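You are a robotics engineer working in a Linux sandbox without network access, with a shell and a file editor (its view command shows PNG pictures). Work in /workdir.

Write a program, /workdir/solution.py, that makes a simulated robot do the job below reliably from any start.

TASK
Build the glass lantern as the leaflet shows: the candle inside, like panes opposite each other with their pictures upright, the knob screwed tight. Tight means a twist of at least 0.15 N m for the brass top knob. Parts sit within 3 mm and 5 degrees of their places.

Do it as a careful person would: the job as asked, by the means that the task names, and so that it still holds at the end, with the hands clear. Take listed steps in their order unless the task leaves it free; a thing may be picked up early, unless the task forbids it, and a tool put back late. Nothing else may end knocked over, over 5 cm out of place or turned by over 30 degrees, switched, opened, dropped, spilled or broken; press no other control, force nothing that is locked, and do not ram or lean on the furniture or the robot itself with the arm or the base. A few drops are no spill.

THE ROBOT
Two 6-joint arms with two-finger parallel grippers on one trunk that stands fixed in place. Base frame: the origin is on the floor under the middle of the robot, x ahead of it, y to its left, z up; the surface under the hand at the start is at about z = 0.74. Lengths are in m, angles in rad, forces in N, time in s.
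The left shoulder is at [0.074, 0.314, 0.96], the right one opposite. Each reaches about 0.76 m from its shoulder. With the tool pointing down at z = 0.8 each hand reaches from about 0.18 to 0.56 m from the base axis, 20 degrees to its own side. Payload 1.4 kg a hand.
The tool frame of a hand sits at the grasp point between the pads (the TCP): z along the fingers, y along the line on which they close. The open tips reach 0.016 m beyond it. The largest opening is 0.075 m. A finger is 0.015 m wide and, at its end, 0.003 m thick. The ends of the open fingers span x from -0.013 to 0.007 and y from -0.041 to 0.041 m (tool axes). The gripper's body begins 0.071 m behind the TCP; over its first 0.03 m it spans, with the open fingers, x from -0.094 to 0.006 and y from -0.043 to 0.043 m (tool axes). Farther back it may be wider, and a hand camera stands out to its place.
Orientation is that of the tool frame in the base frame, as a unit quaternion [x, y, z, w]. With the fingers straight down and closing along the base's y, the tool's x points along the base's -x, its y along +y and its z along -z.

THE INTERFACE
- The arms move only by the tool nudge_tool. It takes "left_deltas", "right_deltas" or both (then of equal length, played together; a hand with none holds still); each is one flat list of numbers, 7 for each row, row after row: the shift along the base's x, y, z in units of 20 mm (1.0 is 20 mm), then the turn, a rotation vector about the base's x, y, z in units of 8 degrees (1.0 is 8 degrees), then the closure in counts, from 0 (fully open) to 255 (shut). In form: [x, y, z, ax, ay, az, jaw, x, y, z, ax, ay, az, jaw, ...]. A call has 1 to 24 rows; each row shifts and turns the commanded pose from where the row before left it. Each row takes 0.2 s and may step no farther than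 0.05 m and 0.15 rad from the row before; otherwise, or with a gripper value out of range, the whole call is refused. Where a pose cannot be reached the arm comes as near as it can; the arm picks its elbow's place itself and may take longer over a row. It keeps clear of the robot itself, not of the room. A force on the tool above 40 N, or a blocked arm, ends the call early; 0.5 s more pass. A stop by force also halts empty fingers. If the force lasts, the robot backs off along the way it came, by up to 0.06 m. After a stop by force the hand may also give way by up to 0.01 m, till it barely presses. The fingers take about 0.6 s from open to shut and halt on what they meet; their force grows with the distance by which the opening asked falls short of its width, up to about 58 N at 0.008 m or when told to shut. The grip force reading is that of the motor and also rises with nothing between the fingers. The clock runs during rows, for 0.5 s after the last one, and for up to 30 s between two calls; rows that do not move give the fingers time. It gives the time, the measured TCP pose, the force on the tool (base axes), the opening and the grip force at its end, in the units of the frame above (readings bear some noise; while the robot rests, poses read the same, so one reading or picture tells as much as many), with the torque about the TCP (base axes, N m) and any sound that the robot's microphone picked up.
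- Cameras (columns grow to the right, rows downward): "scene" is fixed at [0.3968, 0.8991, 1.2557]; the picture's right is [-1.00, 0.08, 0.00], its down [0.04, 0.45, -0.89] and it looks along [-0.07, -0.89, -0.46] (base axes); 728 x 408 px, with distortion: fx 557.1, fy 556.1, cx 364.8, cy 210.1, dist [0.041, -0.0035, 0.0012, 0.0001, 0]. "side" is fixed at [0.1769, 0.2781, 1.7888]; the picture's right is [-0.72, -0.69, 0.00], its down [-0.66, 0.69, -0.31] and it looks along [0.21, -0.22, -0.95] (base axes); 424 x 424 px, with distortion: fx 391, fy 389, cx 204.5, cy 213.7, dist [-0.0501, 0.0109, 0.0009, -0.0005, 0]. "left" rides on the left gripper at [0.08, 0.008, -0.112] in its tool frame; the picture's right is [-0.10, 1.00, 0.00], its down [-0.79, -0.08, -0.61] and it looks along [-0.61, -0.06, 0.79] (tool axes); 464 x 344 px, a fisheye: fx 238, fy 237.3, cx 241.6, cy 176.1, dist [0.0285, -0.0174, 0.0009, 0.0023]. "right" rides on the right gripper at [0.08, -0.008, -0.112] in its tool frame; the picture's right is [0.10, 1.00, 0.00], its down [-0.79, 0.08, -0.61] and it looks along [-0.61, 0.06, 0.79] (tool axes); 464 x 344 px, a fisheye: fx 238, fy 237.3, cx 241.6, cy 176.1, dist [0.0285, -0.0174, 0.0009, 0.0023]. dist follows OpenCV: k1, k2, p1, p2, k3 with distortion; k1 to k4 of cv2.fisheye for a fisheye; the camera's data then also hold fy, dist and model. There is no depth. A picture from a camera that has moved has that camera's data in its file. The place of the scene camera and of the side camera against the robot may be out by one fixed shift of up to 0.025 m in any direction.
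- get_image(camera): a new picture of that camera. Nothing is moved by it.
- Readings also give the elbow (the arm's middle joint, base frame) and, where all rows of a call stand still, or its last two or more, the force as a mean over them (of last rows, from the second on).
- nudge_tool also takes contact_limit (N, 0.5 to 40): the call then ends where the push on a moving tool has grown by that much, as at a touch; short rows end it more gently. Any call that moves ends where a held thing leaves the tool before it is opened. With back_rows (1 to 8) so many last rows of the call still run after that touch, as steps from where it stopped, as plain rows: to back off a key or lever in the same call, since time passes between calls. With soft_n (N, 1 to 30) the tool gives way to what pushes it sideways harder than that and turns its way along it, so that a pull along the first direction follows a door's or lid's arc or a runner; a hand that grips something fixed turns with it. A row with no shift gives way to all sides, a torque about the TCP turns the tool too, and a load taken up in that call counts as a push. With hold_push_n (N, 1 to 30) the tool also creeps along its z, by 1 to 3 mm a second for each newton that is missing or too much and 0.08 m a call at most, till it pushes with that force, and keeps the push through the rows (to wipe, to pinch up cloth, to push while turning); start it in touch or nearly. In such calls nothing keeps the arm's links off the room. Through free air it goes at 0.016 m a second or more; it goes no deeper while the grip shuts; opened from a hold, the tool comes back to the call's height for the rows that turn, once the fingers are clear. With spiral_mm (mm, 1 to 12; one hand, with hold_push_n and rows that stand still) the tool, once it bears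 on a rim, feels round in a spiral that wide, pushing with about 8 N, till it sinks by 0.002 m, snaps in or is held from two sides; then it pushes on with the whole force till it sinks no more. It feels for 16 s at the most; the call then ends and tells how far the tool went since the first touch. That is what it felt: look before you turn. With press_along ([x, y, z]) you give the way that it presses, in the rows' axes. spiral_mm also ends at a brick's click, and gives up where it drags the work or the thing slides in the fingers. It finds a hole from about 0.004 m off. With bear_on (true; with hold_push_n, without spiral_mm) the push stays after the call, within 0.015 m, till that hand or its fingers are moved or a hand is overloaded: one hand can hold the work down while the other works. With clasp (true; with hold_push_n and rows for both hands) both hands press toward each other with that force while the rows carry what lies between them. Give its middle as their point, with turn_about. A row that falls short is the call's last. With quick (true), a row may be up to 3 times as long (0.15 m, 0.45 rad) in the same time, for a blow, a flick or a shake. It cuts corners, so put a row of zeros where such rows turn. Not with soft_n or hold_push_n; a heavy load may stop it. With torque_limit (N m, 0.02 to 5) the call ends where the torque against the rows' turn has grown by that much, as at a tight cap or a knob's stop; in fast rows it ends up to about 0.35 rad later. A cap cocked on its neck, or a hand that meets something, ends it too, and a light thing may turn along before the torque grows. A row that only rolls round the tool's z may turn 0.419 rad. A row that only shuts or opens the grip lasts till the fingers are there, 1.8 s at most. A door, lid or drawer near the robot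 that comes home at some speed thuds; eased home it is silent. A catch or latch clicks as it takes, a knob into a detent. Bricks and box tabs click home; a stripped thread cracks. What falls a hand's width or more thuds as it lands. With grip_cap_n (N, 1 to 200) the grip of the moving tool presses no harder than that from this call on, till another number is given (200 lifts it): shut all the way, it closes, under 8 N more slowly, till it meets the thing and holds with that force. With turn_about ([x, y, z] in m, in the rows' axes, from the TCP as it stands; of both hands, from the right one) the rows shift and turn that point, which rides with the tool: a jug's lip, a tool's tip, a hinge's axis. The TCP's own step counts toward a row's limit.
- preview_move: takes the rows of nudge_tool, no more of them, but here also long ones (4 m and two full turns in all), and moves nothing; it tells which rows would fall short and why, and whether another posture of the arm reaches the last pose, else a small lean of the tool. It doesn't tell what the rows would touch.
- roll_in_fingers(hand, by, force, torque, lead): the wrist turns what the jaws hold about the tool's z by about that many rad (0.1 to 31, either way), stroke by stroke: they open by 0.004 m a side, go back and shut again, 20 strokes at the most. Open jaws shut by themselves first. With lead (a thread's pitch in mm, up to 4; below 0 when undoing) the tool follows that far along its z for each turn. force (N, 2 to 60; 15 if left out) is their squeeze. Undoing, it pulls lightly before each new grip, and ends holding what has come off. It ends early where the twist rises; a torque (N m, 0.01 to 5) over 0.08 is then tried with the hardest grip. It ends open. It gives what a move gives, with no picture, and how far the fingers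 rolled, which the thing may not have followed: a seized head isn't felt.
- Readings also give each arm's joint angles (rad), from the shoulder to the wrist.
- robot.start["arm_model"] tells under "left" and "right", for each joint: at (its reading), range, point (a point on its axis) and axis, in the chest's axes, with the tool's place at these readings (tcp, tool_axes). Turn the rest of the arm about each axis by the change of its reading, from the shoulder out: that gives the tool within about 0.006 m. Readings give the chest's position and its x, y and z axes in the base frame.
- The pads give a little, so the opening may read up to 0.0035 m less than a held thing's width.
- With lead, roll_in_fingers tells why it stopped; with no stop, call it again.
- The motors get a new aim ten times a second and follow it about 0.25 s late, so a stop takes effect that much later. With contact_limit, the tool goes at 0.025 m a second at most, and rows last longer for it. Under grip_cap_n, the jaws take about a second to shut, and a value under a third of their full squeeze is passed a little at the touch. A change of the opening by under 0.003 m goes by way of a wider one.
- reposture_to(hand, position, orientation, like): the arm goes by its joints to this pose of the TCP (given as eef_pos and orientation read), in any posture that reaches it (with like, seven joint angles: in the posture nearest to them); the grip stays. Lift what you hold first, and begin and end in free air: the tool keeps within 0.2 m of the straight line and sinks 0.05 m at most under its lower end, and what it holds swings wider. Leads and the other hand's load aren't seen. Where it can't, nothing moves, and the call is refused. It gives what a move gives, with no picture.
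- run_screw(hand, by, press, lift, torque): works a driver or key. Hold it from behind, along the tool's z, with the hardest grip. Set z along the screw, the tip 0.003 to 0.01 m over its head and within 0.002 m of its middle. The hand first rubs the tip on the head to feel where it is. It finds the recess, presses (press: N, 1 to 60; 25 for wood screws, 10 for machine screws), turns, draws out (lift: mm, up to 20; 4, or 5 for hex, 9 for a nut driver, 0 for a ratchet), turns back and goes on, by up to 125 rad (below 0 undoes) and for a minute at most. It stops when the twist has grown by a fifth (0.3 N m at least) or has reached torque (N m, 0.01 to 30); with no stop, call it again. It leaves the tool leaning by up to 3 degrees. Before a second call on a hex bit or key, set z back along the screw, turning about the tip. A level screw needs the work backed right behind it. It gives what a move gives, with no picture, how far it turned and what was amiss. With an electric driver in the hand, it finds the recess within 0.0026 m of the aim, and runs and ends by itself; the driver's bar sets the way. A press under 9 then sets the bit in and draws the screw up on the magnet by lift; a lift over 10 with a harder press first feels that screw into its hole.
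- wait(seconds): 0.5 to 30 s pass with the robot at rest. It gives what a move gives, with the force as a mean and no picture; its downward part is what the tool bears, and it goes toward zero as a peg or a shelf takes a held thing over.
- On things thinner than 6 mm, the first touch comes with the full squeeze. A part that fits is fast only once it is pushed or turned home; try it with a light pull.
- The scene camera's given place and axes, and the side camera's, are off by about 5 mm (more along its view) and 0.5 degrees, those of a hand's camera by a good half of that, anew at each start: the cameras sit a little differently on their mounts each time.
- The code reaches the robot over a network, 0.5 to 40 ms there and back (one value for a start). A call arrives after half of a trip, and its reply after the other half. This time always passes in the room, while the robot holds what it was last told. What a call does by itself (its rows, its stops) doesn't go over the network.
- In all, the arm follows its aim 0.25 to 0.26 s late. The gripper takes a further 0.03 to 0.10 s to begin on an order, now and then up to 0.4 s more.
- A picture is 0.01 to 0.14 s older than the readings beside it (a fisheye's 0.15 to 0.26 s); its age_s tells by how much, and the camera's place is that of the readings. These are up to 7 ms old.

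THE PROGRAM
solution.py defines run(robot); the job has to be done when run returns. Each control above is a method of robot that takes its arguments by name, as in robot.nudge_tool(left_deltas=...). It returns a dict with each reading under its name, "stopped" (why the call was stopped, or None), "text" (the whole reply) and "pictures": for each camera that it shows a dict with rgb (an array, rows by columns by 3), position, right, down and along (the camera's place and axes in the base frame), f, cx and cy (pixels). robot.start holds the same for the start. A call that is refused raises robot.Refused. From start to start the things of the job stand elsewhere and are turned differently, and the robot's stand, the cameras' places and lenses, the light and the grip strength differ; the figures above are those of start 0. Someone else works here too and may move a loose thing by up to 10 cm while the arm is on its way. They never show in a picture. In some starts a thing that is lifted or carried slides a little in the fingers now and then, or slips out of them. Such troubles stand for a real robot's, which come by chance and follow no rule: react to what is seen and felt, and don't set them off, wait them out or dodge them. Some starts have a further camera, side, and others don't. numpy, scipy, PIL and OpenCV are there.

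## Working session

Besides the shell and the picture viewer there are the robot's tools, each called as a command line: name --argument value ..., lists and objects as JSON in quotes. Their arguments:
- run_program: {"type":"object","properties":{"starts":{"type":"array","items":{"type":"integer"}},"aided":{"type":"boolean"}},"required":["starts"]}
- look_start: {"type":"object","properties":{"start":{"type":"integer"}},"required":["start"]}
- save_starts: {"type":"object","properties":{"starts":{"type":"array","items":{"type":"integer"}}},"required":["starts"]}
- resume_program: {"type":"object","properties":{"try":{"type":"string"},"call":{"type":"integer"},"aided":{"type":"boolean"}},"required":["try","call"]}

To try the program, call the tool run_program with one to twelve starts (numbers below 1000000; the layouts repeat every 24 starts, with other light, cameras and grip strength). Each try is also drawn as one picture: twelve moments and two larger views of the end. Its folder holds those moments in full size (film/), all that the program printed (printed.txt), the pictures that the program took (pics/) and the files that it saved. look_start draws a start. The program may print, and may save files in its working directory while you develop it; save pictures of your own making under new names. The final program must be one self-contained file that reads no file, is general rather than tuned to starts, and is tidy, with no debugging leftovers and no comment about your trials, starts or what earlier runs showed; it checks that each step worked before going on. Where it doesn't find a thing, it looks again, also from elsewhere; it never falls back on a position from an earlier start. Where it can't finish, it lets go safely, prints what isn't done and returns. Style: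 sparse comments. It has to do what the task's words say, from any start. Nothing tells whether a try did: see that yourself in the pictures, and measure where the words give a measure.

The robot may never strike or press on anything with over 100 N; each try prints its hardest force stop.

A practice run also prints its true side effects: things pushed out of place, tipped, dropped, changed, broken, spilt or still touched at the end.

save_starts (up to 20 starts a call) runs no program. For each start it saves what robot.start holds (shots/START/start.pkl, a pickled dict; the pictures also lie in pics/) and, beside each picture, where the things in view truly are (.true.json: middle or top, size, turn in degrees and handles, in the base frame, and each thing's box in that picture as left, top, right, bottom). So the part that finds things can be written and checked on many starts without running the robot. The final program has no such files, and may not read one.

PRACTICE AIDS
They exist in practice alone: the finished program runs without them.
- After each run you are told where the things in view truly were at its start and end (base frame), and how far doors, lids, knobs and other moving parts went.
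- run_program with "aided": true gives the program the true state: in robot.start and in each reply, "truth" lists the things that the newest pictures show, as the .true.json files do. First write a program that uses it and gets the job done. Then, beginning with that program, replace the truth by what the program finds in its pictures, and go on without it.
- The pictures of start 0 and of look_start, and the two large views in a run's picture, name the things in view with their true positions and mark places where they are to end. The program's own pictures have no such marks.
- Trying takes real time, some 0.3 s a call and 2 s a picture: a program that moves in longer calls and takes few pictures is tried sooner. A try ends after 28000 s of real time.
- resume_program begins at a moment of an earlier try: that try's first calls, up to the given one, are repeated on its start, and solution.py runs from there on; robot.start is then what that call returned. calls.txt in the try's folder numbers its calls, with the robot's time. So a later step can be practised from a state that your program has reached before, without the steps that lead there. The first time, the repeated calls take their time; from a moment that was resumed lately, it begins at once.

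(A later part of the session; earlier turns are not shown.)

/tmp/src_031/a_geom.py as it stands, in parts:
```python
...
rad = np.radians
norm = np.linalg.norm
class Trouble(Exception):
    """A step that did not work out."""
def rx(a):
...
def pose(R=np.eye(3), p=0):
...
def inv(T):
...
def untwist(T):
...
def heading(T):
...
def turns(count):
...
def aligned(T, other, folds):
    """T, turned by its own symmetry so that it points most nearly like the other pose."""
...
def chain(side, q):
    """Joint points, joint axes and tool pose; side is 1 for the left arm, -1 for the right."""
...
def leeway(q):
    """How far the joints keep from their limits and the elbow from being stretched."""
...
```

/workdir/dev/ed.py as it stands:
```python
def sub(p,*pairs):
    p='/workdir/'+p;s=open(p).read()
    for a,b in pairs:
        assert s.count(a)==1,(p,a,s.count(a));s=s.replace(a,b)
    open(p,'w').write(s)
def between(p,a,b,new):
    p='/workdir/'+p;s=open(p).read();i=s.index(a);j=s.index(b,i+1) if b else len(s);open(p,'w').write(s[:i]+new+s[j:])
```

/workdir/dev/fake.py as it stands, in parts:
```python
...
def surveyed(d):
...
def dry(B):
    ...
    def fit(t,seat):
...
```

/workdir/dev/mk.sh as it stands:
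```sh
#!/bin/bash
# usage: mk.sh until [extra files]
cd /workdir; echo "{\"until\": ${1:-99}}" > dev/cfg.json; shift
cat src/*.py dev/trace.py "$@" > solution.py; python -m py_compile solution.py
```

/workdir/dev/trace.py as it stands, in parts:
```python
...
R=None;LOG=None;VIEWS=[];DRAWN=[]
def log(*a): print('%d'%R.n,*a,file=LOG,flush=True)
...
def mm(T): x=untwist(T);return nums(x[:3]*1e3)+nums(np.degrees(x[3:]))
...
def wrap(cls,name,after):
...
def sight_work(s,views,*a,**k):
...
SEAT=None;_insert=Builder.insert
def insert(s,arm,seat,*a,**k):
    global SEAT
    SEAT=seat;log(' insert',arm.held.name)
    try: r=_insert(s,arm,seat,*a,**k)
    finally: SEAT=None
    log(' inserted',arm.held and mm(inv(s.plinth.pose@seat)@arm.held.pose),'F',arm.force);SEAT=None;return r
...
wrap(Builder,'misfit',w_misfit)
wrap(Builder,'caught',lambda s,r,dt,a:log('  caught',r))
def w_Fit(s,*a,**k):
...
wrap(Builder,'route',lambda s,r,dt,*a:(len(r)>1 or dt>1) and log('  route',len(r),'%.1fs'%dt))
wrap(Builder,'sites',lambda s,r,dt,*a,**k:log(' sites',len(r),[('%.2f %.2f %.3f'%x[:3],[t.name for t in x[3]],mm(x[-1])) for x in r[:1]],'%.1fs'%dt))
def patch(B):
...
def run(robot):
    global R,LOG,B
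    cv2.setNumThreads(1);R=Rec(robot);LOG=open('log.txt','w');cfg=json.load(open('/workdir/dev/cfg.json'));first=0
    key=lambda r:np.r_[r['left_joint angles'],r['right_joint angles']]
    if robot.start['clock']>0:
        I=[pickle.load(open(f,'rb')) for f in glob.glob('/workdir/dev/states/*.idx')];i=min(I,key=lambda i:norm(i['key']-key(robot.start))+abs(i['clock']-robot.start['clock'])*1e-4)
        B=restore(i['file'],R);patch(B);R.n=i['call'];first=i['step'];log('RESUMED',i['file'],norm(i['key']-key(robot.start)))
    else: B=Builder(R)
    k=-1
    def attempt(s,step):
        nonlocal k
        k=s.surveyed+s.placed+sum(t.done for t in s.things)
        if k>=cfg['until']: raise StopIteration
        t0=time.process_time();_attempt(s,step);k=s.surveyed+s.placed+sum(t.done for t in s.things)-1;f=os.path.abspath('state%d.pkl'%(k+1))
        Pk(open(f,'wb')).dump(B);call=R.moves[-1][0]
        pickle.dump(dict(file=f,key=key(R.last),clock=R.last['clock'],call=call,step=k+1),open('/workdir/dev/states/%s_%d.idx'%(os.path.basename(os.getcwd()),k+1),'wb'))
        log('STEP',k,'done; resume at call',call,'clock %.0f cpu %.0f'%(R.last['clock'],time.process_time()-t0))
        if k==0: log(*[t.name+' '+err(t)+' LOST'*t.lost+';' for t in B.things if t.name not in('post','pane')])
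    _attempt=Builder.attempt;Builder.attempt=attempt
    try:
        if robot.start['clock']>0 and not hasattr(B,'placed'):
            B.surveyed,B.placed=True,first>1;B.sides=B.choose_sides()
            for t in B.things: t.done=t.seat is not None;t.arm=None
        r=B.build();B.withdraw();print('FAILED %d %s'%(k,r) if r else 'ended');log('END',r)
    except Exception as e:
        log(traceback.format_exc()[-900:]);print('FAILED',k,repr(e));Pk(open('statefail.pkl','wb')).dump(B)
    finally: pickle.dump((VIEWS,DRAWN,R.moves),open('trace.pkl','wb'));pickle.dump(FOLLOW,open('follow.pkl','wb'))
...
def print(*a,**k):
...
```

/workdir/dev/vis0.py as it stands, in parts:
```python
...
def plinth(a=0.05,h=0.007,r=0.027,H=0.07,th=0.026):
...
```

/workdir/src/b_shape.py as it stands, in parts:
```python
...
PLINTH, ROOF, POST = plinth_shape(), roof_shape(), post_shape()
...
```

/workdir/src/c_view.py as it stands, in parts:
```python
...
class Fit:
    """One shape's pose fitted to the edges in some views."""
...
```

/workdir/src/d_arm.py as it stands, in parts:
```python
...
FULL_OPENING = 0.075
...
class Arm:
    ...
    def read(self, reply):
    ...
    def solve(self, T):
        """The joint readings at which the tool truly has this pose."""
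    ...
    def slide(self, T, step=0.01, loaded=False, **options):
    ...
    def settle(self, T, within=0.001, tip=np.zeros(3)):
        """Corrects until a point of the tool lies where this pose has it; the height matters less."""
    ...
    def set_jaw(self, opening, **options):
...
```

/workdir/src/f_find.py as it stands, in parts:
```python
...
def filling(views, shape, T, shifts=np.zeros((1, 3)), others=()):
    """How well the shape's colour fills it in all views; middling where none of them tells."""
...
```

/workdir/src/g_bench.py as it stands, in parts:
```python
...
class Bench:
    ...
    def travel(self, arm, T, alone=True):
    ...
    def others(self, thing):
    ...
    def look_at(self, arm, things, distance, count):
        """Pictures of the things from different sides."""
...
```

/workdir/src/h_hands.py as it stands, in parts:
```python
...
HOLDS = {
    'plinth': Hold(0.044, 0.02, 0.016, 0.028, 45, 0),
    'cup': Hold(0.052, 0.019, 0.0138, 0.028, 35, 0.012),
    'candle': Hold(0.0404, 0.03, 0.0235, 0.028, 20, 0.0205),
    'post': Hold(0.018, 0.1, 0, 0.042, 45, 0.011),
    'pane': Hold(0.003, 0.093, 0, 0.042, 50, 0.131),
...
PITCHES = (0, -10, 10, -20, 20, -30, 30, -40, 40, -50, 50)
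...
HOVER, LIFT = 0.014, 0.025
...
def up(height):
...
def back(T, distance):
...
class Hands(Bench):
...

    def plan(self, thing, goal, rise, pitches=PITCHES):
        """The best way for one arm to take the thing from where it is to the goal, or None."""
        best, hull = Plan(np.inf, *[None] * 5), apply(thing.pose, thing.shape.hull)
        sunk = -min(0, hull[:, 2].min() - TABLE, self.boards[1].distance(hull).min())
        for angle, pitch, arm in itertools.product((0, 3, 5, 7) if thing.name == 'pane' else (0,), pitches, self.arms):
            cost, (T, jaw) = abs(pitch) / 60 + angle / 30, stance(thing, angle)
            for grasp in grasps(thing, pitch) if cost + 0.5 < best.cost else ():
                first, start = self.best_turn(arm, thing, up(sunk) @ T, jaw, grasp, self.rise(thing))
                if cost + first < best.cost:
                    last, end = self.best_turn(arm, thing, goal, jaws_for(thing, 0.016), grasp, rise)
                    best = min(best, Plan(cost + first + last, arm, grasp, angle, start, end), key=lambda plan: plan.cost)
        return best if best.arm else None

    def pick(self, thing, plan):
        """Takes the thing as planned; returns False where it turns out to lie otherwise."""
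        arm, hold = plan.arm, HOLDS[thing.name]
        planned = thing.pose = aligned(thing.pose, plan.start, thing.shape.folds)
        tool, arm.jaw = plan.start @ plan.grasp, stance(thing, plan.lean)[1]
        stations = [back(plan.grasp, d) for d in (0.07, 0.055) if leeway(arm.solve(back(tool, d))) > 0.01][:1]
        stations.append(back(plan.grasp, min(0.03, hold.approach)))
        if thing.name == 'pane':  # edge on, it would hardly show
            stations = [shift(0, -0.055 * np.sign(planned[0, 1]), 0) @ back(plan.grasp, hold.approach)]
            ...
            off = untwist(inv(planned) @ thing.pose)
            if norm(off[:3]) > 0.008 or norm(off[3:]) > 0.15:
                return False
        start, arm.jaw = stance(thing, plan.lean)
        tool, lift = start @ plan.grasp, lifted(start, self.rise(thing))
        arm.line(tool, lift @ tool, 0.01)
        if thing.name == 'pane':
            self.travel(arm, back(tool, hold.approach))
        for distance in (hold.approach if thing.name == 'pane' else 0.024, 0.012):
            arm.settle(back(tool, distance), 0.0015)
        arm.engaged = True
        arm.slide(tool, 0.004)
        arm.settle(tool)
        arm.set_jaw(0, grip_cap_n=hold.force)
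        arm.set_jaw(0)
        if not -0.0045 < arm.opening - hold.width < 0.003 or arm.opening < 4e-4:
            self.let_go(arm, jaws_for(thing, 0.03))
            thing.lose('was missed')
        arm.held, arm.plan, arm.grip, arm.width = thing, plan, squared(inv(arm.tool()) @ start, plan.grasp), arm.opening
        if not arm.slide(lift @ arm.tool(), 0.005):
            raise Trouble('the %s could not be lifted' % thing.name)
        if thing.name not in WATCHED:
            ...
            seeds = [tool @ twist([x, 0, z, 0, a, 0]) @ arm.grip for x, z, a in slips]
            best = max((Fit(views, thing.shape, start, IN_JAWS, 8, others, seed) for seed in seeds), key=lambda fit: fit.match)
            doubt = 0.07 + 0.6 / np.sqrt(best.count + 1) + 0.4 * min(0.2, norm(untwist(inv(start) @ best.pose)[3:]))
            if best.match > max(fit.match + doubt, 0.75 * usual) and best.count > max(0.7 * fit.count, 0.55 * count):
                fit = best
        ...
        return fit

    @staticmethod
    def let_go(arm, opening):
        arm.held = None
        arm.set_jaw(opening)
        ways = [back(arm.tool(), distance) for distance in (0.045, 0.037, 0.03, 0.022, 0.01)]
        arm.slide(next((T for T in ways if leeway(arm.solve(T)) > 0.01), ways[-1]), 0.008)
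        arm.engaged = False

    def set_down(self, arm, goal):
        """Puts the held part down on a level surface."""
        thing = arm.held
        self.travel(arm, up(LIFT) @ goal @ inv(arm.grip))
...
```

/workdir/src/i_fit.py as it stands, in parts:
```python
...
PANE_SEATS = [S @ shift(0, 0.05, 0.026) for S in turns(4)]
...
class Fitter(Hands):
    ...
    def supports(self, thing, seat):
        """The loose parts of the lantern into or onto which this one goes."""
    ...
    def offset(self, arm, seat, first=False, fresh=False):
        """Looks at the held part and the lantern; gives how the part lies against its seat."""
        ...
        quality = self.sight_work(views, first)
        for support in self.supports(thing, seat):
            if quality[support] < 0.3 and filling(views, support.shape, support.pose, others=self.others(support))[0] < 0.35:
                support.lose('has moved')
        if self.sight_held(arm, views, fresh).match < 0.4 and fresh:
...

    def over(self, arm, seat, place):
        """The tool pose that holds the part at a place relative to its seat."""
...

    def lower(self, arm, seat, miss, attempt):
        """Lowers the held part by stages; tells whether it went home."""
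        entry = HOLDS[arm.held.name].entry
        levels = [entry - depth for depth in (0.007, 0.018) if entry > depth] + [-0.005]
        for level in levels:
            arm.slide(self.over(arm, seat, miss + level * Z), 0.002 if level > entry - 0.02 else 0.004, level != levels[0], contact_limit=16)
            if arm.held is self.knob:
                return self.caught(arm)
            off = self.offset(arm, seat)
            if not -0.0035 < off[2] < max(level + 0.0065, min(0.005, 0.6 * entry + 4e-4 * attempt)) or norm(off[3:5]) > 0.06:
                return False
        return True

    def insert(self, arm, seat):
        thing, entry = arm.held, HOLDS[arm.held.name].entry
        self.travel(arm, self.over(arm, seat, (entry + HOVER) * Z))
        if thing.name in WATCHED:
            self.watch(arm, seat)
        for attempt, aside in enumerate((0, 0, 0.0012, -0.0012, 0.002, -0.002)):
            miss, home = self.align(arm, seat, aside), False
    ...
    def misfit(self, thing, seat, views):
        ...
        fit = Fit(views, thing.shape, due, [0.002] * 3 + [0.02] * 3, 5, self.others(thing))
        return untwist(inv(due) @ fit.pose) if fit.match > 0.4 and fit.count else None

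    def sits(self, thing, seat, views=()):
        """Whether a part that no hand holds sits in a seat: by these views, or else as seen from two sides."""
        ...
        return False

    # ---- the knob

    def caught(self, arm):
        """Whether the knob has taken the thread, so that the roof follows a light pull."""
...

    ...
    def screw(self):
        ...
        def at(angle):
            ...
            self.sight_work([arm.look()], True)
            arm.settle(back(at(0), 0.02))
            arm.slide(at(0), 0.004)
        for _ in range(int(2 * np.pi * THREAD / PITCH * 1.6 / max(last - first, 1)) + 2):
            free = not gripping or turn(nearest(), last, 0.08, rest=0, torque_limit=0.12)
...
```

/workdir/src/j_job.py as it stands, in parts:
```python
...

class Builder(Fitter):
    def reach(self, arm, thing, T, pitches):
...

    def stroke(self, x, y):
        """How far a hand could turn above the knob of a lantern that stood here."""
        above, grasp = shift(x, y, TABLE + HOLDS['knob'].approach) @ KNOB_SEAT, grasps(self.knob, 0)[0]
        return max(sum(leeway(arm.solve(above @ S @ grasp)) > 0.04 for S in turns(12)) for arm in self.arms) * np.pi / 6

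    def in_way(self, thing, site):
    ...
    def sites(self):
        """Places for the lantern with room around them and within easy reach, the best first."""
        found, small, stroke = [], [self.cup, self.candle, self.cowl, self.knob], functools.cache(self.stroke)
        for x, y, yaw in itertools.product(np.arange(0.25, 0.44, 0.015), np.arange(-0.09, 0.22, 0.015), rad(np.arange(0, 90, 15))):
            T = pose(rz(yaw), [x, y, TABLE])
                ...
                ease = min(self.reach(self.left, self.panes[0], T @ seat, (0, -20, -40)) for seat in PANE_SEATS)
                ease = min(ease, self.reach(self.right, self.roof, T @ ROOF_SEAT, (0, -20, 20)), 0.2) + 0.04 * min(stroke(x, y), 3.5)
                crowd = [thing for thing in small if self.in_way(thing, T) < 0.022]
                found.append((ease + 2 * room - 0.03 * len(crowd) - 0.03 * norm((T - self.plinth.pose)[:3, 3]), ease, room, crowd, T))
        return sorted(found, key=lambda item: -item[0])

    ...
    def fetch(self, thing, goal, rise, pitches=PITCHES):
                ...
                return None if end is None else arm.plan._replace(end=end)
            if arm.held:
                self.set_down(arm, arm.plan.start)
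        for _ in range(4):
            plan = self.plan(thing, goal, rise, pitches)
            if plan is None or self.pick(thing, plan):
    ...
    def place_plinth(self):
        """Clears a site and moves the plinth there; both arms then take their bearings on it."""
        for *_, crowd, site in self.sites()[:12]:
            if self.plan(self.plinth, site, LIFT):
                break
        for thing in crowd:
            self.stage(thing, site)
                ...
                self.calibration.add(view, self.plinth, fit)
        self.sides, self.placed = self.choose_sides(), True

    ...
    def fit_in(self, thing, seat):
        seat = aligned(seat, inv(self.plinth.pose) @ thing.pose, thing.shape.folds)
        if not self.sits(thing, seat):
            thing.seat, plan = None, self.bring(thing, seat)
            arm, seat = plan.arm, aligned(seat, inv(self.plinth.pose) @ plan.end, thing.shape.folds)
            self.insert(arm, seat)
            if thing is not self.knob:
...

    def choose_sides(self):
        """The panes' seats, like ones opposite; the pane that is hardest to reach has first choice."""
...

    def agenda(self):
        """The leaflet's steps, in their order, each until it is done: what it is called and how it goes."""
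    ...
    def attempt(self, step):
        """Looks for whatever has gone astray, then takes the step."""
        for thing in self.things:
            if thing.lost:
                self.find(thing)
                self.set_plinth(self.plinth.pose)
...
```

```bash
cd /workdir; cat > /tmp/e.py <<'EOF'
exec(open('/workdir/dev/ed.py').read())
sub('src/h_hands.py',
("""    def plan(self, thing, goal, rise, pitches=PITCHES):
        \"\"\"The best way""","""    def plan(self, thing, goal, rise, pitches=PITCHES, arms=None):
        \"\"\"The best way"""),
("else (0,), pitches, self.arms):","else (0,), pitches, arms or self.arms):"),
("""        for distance in (hold.approach if thing.name == 'pane' else 0.024, 0.012):
            arm.settle(back(tool, distance), 0.0015)
        arm.engaged = True
        arm.slide(tool, 0.004)
        arm.settle(tool)
""","""        self.close_in(arm, tool, hold.approach if thing.name == 'pane' else 0.024)
"""),
("""    def pick(self, thing, plan):""","""    @staticmethod
    def close_in(arm, tool, distance):
        \"\"\"Brings the open fingers along their own direction to this pose.\"\"\"
        arm.settle(back(tool, distance), 0.0015)
        arm.engaged = True
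        arm.settle(back(tool, 0.012), 0.0015)
        arm.slide(tool, 0.004)
        arm.settle(tool)

    def pick(self, thing, plan):"""),
("""    def set_down(self, arm, goal):""","""    def disengage(self):
        \"\"\"Takes each hand that holds nothing off whatever its fingers are around.\"\"\"
        for arm in self.arms:
            if arm.engaged and not arm.held:
                self.let_go(arm, min(FULL_OPENING, arm.opening + 0.014))

    def set_down(self, arm, goal):"""))
between('src/i_fit.py','    def lower(','    def insert(','''    def lower(self, arm, seat, miss, attempt):
        """Lowers the held part by stages; tells whether it went home."""
        entry = HOLDS[arm.held.name].entry
        levels = [entry - depth for depth in (0.007, 0.018, 0.07, 0.105) if entry > depth] + [-0.005]
        for level in levels:
            if level < entry - 0.04:  # near their feet the posts cannot give way
                arm.slide(self.plinth.pose @ seat @ up(level) @ inv(arm.grip), 0.004, level < 0, contact_limit=16)
            else:
                arm.slide(self.over(arm, seat, miss + level * Z), 0.002 if level > entry - 0.02 else 0.004, level != levels[0], contact_limit=16)
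            if arm.held is self.knob:
                return self.caught(arm)
            off = self.offset(arm, seat)
            if off[2] < 0.015 < entry - 0.04:  # drawn out again, a pane could take a post along
                return True
            if not -0.0035 < off[2] < max(level + 0.0065, min(0.005, 0.6 * entry + 4e-4 * attempt)) or norm(off[3:5]) > 0.06:
                return False
        return True

''')
sub('src/i_fit.py',("""        for support in self.supports(thing, seat):
            support.done = False
""",""),
("""        return untwist(inv(due) @ fit.pose) if fit.match > 0.4 and fit.count else None
""","""        if fit.match > 0.4 and fit.count:
            return untwist(inv(due) @ fit.pose)
        return np.zeros(6) if thing.name == 'pane' and filling(views, thing.shape, due, others=self.others(thing))[0] > 0.5 else None
"""),
("""    # ---- the knob
""","""    def leaning_pane(self):
        \"\"\"A seated pane that has tipped over in the sockets' play, together with its posts, if there is one.\"\"\"
        def match(pane, angle):
            tipped = self.plinth.pose @ pane.seat @ pose(rx(angle)) @ inv(pane.seat)
            fits = [Fit(views, POST, tipped @ post.seat, [4e-4, 4e-4, 2e-4, 0.01, 0.01, 0.02], 4, self.others(post))
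                    for post in self.supports(pane, pane.seat)]
            return sum(fit.match * fit.count for fit in fits) / (sum(fit.count for fit in fits) + 10)

        views = self.look_at(self.right if self.left.held else self.left, self.posts, 0.24, 2)
        if not views:
            return None
        self.sight_work(views, True)
        gains = {pane: max(match(pane, angle) for angle in (-0.1, -0.06, 0.06, 0.1)) - match(pane, 0) for pane in self.panes if pane.done}
        return max(gains, key=gains.get) if max(gains.values()) > 0.08 else None

    def true_walls(self):
        \"\"\"Sets leaning walls upright by closing the fingers loosely around their panes.\"\"\"
        for _ in range(3 * any(pane.done for pane in self.panes)):
            pane = self.leaning_pane()
            plan = pane and self.plan(pane, pane.pose, 0, arms=[arm for arm in self.arms if not arm.held])
            if not plan:
                return
            arm, tool, distance = plan.arm, self.plinth.pose @ aligned(pane.seat, inv(self.plinth.pose) @ plan.start, 2) @ plan.grasp, HOLDS['pane'].approach
            arm.jaw = 0.045
            self.travel(arm, back(tool, distance))
            self.close_in(arm, tool, distance)
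            for opening in (0.025, 0.012, 0.005):
                arm.set_jaw(opening)
            self.let_go(arm, 0.015)

    # ---- the knob
"""),
("""            arm.settle(back(at(0), 0.02))
            arm.slide(at(0), 0.004)
""","""            self.close_in(arm, at(0), 0.02)
"""))
between('src/j_job.py','    def choose_sides(','    def agenda(','''    def choose_sides(self, site):
        """The cost and the seats of the easiest way to set the panes: like ones opposite, the one nearer the watching hand last."""
        def cost(order):
            hiding = sum((site @ PANE_SEATS[k])[1, 3] - site[1, 3] for i, k in enumerate(order) if (k + 2) % 4 in order[:i])
            return sum(plans[i][k].cost if plans[i][k] else 100 for i, k in enumerate(order)) + 10 * hiding

        things, self.things = self.things, []
        plans = [[self.plan(pane, site @ seat, HOLDS['pane'].entry + HOVER) for seat in PANE_SEATS] for pane in self.panes]
        self.things = things
        best = min((order for order in itertools.permutations(range(4))
                    if len({(pane.shape, k % 2) for pane, k in zip(self.panes, order)}) == 2), key=cost)
        return cost(best), [PANE_SEATS[k] for k in best]

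''')
sub('src/j_job.py',
("self.sides, self.placed = self.choose_sides(), True","self.sides, self.placed = self.choose_sides(self.plinth.pose)[1], True"),
("""        for *_, crowd, site in self.sites()[:12]:
            if self.plan(self.plinth, site, LIFT):
                break
""","""        sites, options = self.sites(), []
        for yaw in YAWS:
            for worth, crowd, site in [option for option in sites if abs(heading(option[2]) - yaw) < 0.01][:4]:
                if self.plan(self.plinth, site, LIFT):
                    options.append((worth - 0.02 * self.choose_sides(site)[0], crowd, site))
                    break
        if not options:
            raise Trouble('there is no place for the lantern')
        _, crowd, site = max(options, key=lambda option: option[0])
"""),
("np.arange(-0.09, 0.22, 0.015), rad(np.arange(0, 90, 15))):","np.arange(-0.09, 0.22, 0.015), YAWS):"),
("""                found.append((ease + 2 * room - 0.03 * len(crowd) - 0.03 * norm((T - self.plinth.pose)[:3, 3]), ease, room, crowd, T))
""","""                ease += 0.15 * np.sin(2 * yaw)  # set corner first, all walls face the watching hand
                found.append((ease + 2 * room - 0.03 * len(crowd) - 0.03 * norm((T - self.plinth.pose)[:3, 3]), crowd, T))
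"""),
("class Builder(Fitter):","YAWS = rad(np.arange(0, 90, 15))\n\n\nclass Builder(Fitter):"),
("""        if not self.sits(thing, seat):
            thing.seat, plan""","""        if not self.sits(thing, seat):
            if thing.name in ('pane', 'roof'):
                self.true_walls()
            thing.seat, plan"""),
("""        for thing in self.things:
            if thing.lost:
                self.find""","""        self.disengage()
        for thing in self.things:
            if thing.lost:
                self.find"""),
("""            try:
                if arm.held:
                    self.set_down(arm, arm.plan.start)
""","""            try:
                self.disengage()
                if arm.held:
                    self.set_down(arm, arm.plan.start)
"""))
sub('dev/trace.py',("[('%.2f %.2f %.3f'%x[:3],[t.name for t in x[3]],mm(x[-1])) for x in r[:1]]","[('%.2f'%x[0],[t.name for t in x[1]],mm(x[-1])) for x in r[:1]]"),
("B.sides=B.choose_sides()","B.sides=B.choose_sides(B.plinth.pose)[1]"),
("wrap(Builder,'caught'","wrap(Builder,'leaning_pane',lambda s,r,dt:log('  leaning',r and s.panes.index(r),'%.1fs'%dt,'true',[x['tilt'] for x in R.truth if x['name']=='grooved post']))\nwrap(Builder,'caught'"))
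EOF
python /tmp/e.py && dev/mk.sh 99 && export OMP_NUM_THREADS=1 && (timeout 560 python dev/fake.py 24 25 26 27 28 29 > /tmp/f1.txt 2>&1 & timeout 560 python dev/fake.py /workdir/runs/031_start55 /workdir/runs/031_start54 32 33 34 35 > /tmp/f2.txt 2>&1; wait; cat /tmp/f1.txt /tmp/f2.txt)
```

```text
24 cup:l0/0.5 ->0.29,-0.07 plin:l0/0.6 ->0.36,0.11,30 cup:l0/0.5 cand:r90/2.3 ->0.28,-0.03 cand:r50/1.5 post:l0/0.6 w35/24 post:l0/0.5 w26/24 post:l0/0.5 w50/28 post:l-10/0.7 w39/24 pane:l-10/0.8 w22/28 pane:l0/0.8 w7/24 pane:l-10/0.8 w26/24 pane:l-20/1.1 w17/26 roof:r-20/0.9 w27/28 cowl:r-30/1.0 knob:l0/0.8 span3.4 12s
25 plin:l0/0.5 ->0.37,0.05,15 cup:r0/0.6 cand:r0/0.7 post:l-10/0.7 w43/24 post:l0/0.7 w19/28 post:l-10/0.7 w42/26 post:l-30/1.0 w31/22 pane:l-10/0.9 w2/24 pane:l-20/1.0 w30/32 pane:l-30/1.4 w8/24 pane:l-10L7/1.4 w37/24 roof:r-20/0.9 w18/28 cowl:r20/1.0 knob:r0/0.5 ->0.33,-0.11 knob:l0/1.5 span0.8 8s
26 plin:l0/0.5 ->0.37,0.09,15 cup:l0/0.5 cand:r0/0.6 post:l0/0.7 w25/28 post:l0/0.6 w34/28 post:l0/0.7 w63/28 post:l-20/0.9 w35/22 pane:l-20/1.0 w15/23 pane:l-10/0.8 w5/28 pane:l-10/0.8 w40/26 pane:l-20L5/1.4 w4/28 roof:r-20/0.9 w23/32 cowl:r-20/0.9 knob:r0/0.6 ->0.32,-0.07 knob:l0/0.7 span3.1 9s
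27 plin:l0/0.5 ->0.34,0.07,15 cup:r0/0.5 cand:r0/0.6 post:l0/0.6 w24/28 post:l0/0.6 w39/28 post:l0/0.6 w65/28 post:l-10/0.7 w55/32 pane:l-10/0.9 w35/27 pane:l-10/0.8 w7/24 pane:l-10/0.8 w42/26 pane:l-20/1.1 w3/28 roof:r-10/0.8 w36/28 cowl:l-10/0.7 knob:r50/1.5 ->0.28,-0.09 knob:l0/0.7 span3.3 10s
28 cup:l0/0.5 ->0.34,-0.01 plin:l0/0.5 ->0.31,0.13,30 cup:l0/0.5 cand:l0/0.6 post:l0/0.6 w23/24 post:l0/0.6 w32/24 post:l0/0.6 w56/28 post:l-10/0.7 w46/28 pane:l-10/0.9 w27/28 pane:l-10/0.9 w1/24 pane:l-10/0.8 w33/24 pane:l-20/1.2 w11/24 roof:r-20/1.1 w9/26 cowl:r-20/1.0 knob:r0/0.6 ->0.22,-0.01 knob:l0/0.8 span3.3 11s
29 plin:l0/0.5 ->0.37,0.07,15 cup:l-40/1.3 cand:l40/1.3 post:l0/0.7 w27/28 post:l0/0.6 w35/28 post:l0/0.6 w44/31 post:l-20/0.8 w34/22 pane:l-20/0.9 w32/23 pane:l-10/0.8 w4/28 pane:l-10/0.8 w39/24 pane:l-20L5/1.5 w6/28 roof:r-20/0.9 w15/28 cowl:r-20/0.9 knob:r0/0.5 ->0.33,-0.07 knob:l0/0.7 span3.2 9s
55 plin:r0/0.6 ->0.36,-0.03,0 cup:r0/0.5 cand:r0/0.5 post:l0/0.6 w53/27 post:l-10/0.8 w48/22 post:l-30/1.0 w33/26 post:l-20/0.9 w29/28 pane:l-20/1.0 w25/28 pane:l-40/1.4 w20/23 pane:l-40/1.4 w1/28 pane:l-20L5/1.4 w48/24 roof:r0/0.6 w24/28 cowl:r0/0.6 knob:r10/0.8 ->0.28,-0.17 knob:r0/0.7 span3.3 11s
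54 cup:l0/0.5 ->0.33,-0.07 plin:l0/0.6 ->0.37,0.09,15 cup:l0/0.5 cand:r0/0.6 post:l-10/0.7 w29/24 post:l0/0.6 w34/28 post:l-10/0.7 w45/26 post:l-20/0.9 w35/22 pane:l-20/1.0 w3/23 pane:l-10/0.9 w5/26 pane:l-10/0.9 w40/24 pane:l-20L7/1.6 w4/24 roof:r-20/0.9 w13/28 cowl:r-30/1.2 knob:r-30/1.0 ->0.32,-0.07 knob:l0/0.8 span1.5 9s
32 plin:l0/0.5 ->0.36,0.11,30 cup:l0/0.5 cand:l0/0.5 post:l0/0.5 w35/24 post:l0/0.5 w26/24 post:l0/0.5 w50/28 post:l0/0.6 w39/28 pane:l-10/0.8 w22/28 pane:l0/0.7 w7/24 pane:l0/0.7 w26/24 pane:l-10/1.0 w17/24 roof:l-10/0.9 w60/28 cowl:r-20/1.0 knob:l0/0.7 span4.2 11s
33 plin:l0/0.5 ->0.37,0.09,30 cup:l0/0.5 cand:l50/2.0 post:l0/0.6 w22/24 post:l0/0.5 w24/24 post:l0/0.5 w47/28 post:l0/0.6 w36/28 pane:l-10/0.8 w20/28 pane:l0/0.7 w27/28 pane:l-10/0.8 w24/24 pane:l-20/1.1 w20/28 roof:r-20/0.9 w28/28 cowl:r-30/1.0 knob:r0/0.7 ->0.23,0.01 knob:l0/0.7 span3.3 11s
34 plin:l0/0.5 ->0.34,0.12,30 cup:r0/0.6 cand:l0/0.5 post:l0/0.6 w19/24 post:l0/0.5 w29/24 post:l0/0.6 w52/28 post:l-10/0.7 w41/28 pane:l-10/0.8 w24/28 pane:l0/0.8 w5/24 pane:l-10/0.8 w29/26 pane:l-20/1.1 w15/26 roof:r-20/1.0 w27/31 cowl:r-20/0.9 knob:r-20/0.9 ->0.28,-0.03 knob:l0/0.6 span4.0 10s
35 plin:l0/0.5 ->0.36,0.11,30 cup:r0/0.6 cand:r0/0.7 post:l0/0.6 w17/24 post:l0/0.5 w26/24 post:l0/0.6 w50/28 post:l-10/0.7 w39/28 pane:l-10/0.8 w22/28 pane:l0/0.8 w25/28 pane:l-10/0.8 w26/24 pane:l-20/1.2 w17/26 roof:r-20/0.9 w27/28 cowl:r-30/1.0 knob:r10/0.9 ->0.27,-0.01 knob:l0/0.7 span3.4 10s
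```

```bash
cd /workdir; cat > /tmp/e.py <<'EOF'
exec(open('/workdir/dev/ed.py').read())
sub('src/j_job.py',
("""        return max(sum(leeway(arm.solve(above @ S @ grasp)) > 0.04 for S in turns(12)) for arm in self.arms) * np.pi / 6
""","""        runs = (itertools.groupby(2 * [leeway(arm.solve(above @ S @ grasp)) > 0.04 for S in turns(18)]) for arm in self.arms)
        return max(sum(run) for _, run in itertools.chain(*runs)) * np.pi / 9
"""),("0.04 * min(stroke(x, y), 3.5)","0.05 * min(stroke(x, y), 3)"))
EOF
python /tmp/e.py && dev/mk.sh 99 && export OMP_NUM_THREADS=1 && (timeout 560 python dev/fake.py 24 25 26 27 28 29 > /tmp/f1.txt 2>&1 & timeout 560 python dev/fake.py /workdir/runs/031_start55 /workdir/runs/031_start54 32 33 34 35 > /tmp/f2.txt 2>&1; wait; cat /tmp/f1.txt /tmp/f2.txt | sed 's/post:[^ ]* w[^ ]* //g')
```

```text
24 cup:l0/0.5 ->0.29,-0.07 plin:l0/0.6 ->0.36,0.11,30 cup:l0/0.5 cand:r90/2.3 ->0.28,-0.03 cand:r50/1.5 pane:l-10/0.8 w22/28 pane:l0/0.8 w7/24 pane:l-10/0.8 w26/24 pane:l-20/1.1 w17/26 roof:r-20/0.9 w27/28 cowl:r-30/1.0 knob:l0/0.8 span3.4 11s
25 plin:l0/0.5 ->0.37,0.05,15 cup:r0/0.6 cand:r0/0.7 pane:l-10/0.9 w2/24 pane:l-20/1.0 w30/32 pane:l-30/1.4 w8/24 pane:l-10L7/1.4 w37/24 roof:r-20/0.9 w18/28 cowl:r20/1.0 knob:r0/0.5 ->0.33,-0.11 knob:l0/1.5 span0.8 8s
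26 plin:l0/0.5 ->0.37,0.09,15 cup:l0/0.5 cand:r0/0.6 pane:l-20/1.0 w15/23 pane:l-10/0.8 w5/28 pane:l-10/0.8 w40/26 pane:l-20L5/1.4 w4/28 roof:r-20/0.9 w23/32 cowl:r-20/0.9 knob:r0/0.6 ->0.32,-0.07 knob:l0/0.7 span3.1 9s
27 plin:l0/0.5 ->0.34,0.09,15 cup:r0/0.6 cand:r0/0.7 pane:l-10/0.9 w18/26 pane:l-10/0.8 w8/24 pane:l-10/0.8 w43/26 pane:l-20/1.1 w2/28 roof:r-20/0.8 w16/28 cowl:l-10/0.7 knob:r50/1.5 ->0.28,-0.07 knob:l0/0.7 span3.2 10s
28 cup:l0/0.5 ->0.34,-0.01 plin:l0/0.5 ->0.31,0.13,30 cup:l0/0.5 cand:l0/0.6 pane:l-10/0.9 w27/28 pane:l-10/0.9 w1/24 pane:l-10/0.8 w33/24 pane:l-20/1.2 w11/24 roof:r-20/1.1 w9/26 cowl:r-20/1.0 knob:r0/0.6 ->0.22,-0.01 knob:l0/0.8 span3.3 11s
29 plin:l0/0.5 ->0.37,0.09,15 cup:l-40/1.3 cand:l40/1.3 pane:l-10/0.9 w51/24 pane:l-10/0.8 w5/28 pane:l-10/0.8 w40/24 pane:l-20L5/1.5 w4/24 roof:r-20/0.9 w13/28 cowl:r-20/1.0 knob:r0/0.5 ->0.33,-0.07 knob:l0/0.7 span3.2 9s
55 plin:r0/0.6 ->0.36,-0.03,0 cup:r0/0.5 cand:r0/0.5 pane:l-20/1.0 w25/28 pane:l-40/1.4 w20/23 pane:l-40/1.4 w1/28 pane:l-20L5/1.4 w48/24 roof:r0/0.6 w24/28 cowl:r0/0.6 knob:r10/0.8 ->0.28,-0.17 knob:r0/0.7 span3.3 11s
54 cup:r0/0.5 ->0.39,-0.07 plin:l0/0.6 ->0.39,0.07,15 cup:r0/0.6 cand:r0/0.6 pane:l-20/1.0 w5/23 pane:l-10/0.9 w3/28 pane:l-10/1.0 w38/24 pane:l-30L7/1.7 w7/24 roof:r-20/0.9 w22/28 cowl:r-30/1.2 knob:r-30/1.0 ->0.32,-0.09 knob:l0/1.2 span0.8 9s
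32 plin:l0/0.5 ->0.36,0.11,30 cup:l0/0.5 cand:l0/0.5 pane:l-10/0.8 w22/28 pane:l0/0.7 w7/24 pane:l0/0.7 w26/24 pane:l-10/1.0 w17/24 roof:l-10/0.9 w60/28 cowl:r-20/1.0 knob:l0/0.7 span4.2 10s
33 plin:l0/0.5 ->0.37,0.09,30 cup:l0/0.5 cand:l50/2.0 pane:l-10/0.8 w20/28 pane:l0/0.7 w27/28 pane:l-10/0.8 w24/24 pane:l-20/1.1 w20/28 roof:r-20/0.9 w28/28 cowl:r-30/1.0 knob:r0/0.7 ->0.23,0.01 knob:l0/0.7 span3.3 10s
34 plin:l0/0.5 ->0.34,0.12,30 cup:r0/0.6 cand:l0/0.5 pane:l-10/0.8 w24/28 pane:l0/0.8 w5/24 pane:l-10/0.8 w29/26 pane:l-20/1.1 w15/26 roof:r-20/1.0 w27/31 cowl:r-20/0.9 knob:r-20/0.9 ->0.28,-0.03 knob:l0/0.6 span4.0 10s
35 plin:l0/0.5 ->0.36,0.11,30 cup:r0/0.6 cand:r0/0.7 pane:l-10/0.8 w22/28 pane:l0/0.8 w25/28 pane:l-10/0.8 w26/24 pane:l-20/1.2 w17/26 roof:r-20/0.9 w27/28 cowl:r-30/1.0 knob:r10/0.9 ->0.27,-0.01 knob:l0/0.7 span3.4 10s
```

```bash
cd /workdir; sed -i "s/shift(x, y, TABLE + HOLDS\['knob'\].approach) @ KNOB_SEAT/shift(x, y, TABLE + THREAD + HOLDS['knob'].approach) @ KNOB_SEAT/" src/j_job.py; dev/mk.sh 99 && export OMP_NUM_THREADS=1 && cat > /tmp/q.py <<'EOF'
import sys;sys.argv=['x']
exec(open('/workdir/dev/fake.py').read())
B=surveyed('25')
for y in np.arange(-0.09,0.22,0.03): print('%.2f'%y,*['%.1f'%B.stroke(x,y) for x in np.arange(0.25,0.44,0.015)])
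s=B.sites()
for o in s[:12]: print('%.3f'%o[0],[t.name for t in o[1]],o[2][:2,3]*1e3,np.degrees(heading(o[2])).round())
for d in('25','/workdir/runs/031_start54'):
    B=surveyed(d);print(*[x for x in dry(B) if 'post' not in x])
EOF
python /tmp/q.py
```

```text
-0.09 4.2 4.5 4.5 4.5 1.7 1.0 0.7 0.3 0.3 0.0 0.0 0.0 0.0
-0.06 4.2 4.2 1.7 1.4 1.0 0.7 0.3 0.0 0.0 0.0 0.0 0.0 0.0
-0.03 1.4 1.0 0.7 0.7 0.3 0.3 0.0 0.0 0.0 0.0 0.0 0.0 0.0
0.00 1.0 1.0 0.7 0.3 0.3 0.0 0.0 0.0 0.0 0.0 0.0 0.0 0.0
0.03 4.2 1.7 1.4 1.0 0.7 0.7 0.3 0.0 0.0 0.0 0.0 0.0 0.0
0.06 4.2 4.2 4.2 4.2 1.7 1.0 1.0 0.7 0.3 0.0 0.0 0.0 0.0
0.09 4.2 4.2 4.5 4.5 4.5 1.7 1.4 1.0 0.7 0.3 0.0 0.0 0.0
0.12 4.5 4.5 4.5 4.2 4.2 4.2 4.2 1.4 1.0 0.7 0.3 0.0 0.0
0.15 4.5 4.2 4.2 4.2 4.2 4.2 4.2 4.2 1.4 1.0 0.7 0.3 0.0
0.18 4.2 4.2 4.2 4.2 4.2 4.5 4.5 4.5 4.5 1.4 1.0 0.7 0.3
0.21 4.5 4.5 4.5 4.5 4.5 4.5 4.2 4.2 4.2 1.7 1.4 0.7 0.3
0.256 [] [355.  60.] 0.0
0.254 [] [370.  60.] 0.0
0.239 [] [355.  45.] 0.0
0.110 [] [370.  60.] 75.0
-0.108 ['cup'] [370. -90.] 75.0
-0.129 ['cup'] [370. -90.] 15.0
-0.151 ['cup'] [370. -90.] 0.0
-0.181 ['cup'] [355. -75.] 0.0
-0.181 ['cup'] [355. -90.] 0.0
plin:l0/0.5 ->0.36,0.06,0 cup:r0/0.6 cand:r0/0.7 w40/24 w13/24 w52/27 w12/28 pane:l-10/0.8 w0/28 pane:l-20/1.1 w28/26 pane:l-20/1.1 w8/24 pane:l-10L7/1.4 w56/24 roof:r-20/0.9 w75/28 cowl:r20/1.0 knob:r0/0.5 ->0.33,-0.09 knob:l0/0.9 span1.4
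cup:l0/0.5 ->0.33,-0.07 plin:l0/0.6 ->0.37,0.09,15 cup:l0/0.5 cand:r0/0.6 w29/24 w34/28 w45/26 w35/22 pane:l-20/1.0 w3/23 pane:l-10/0.9 w5/26 pane:l-10/0.9 w40/24 pane:l-20L7/1.6 w4/24 roof:r-20/0.9 w13/28 cowl:r-30/1.2 knob:r-30/1.0 ->0.32,-0.07 knob:l0/0.8 span1.5
```

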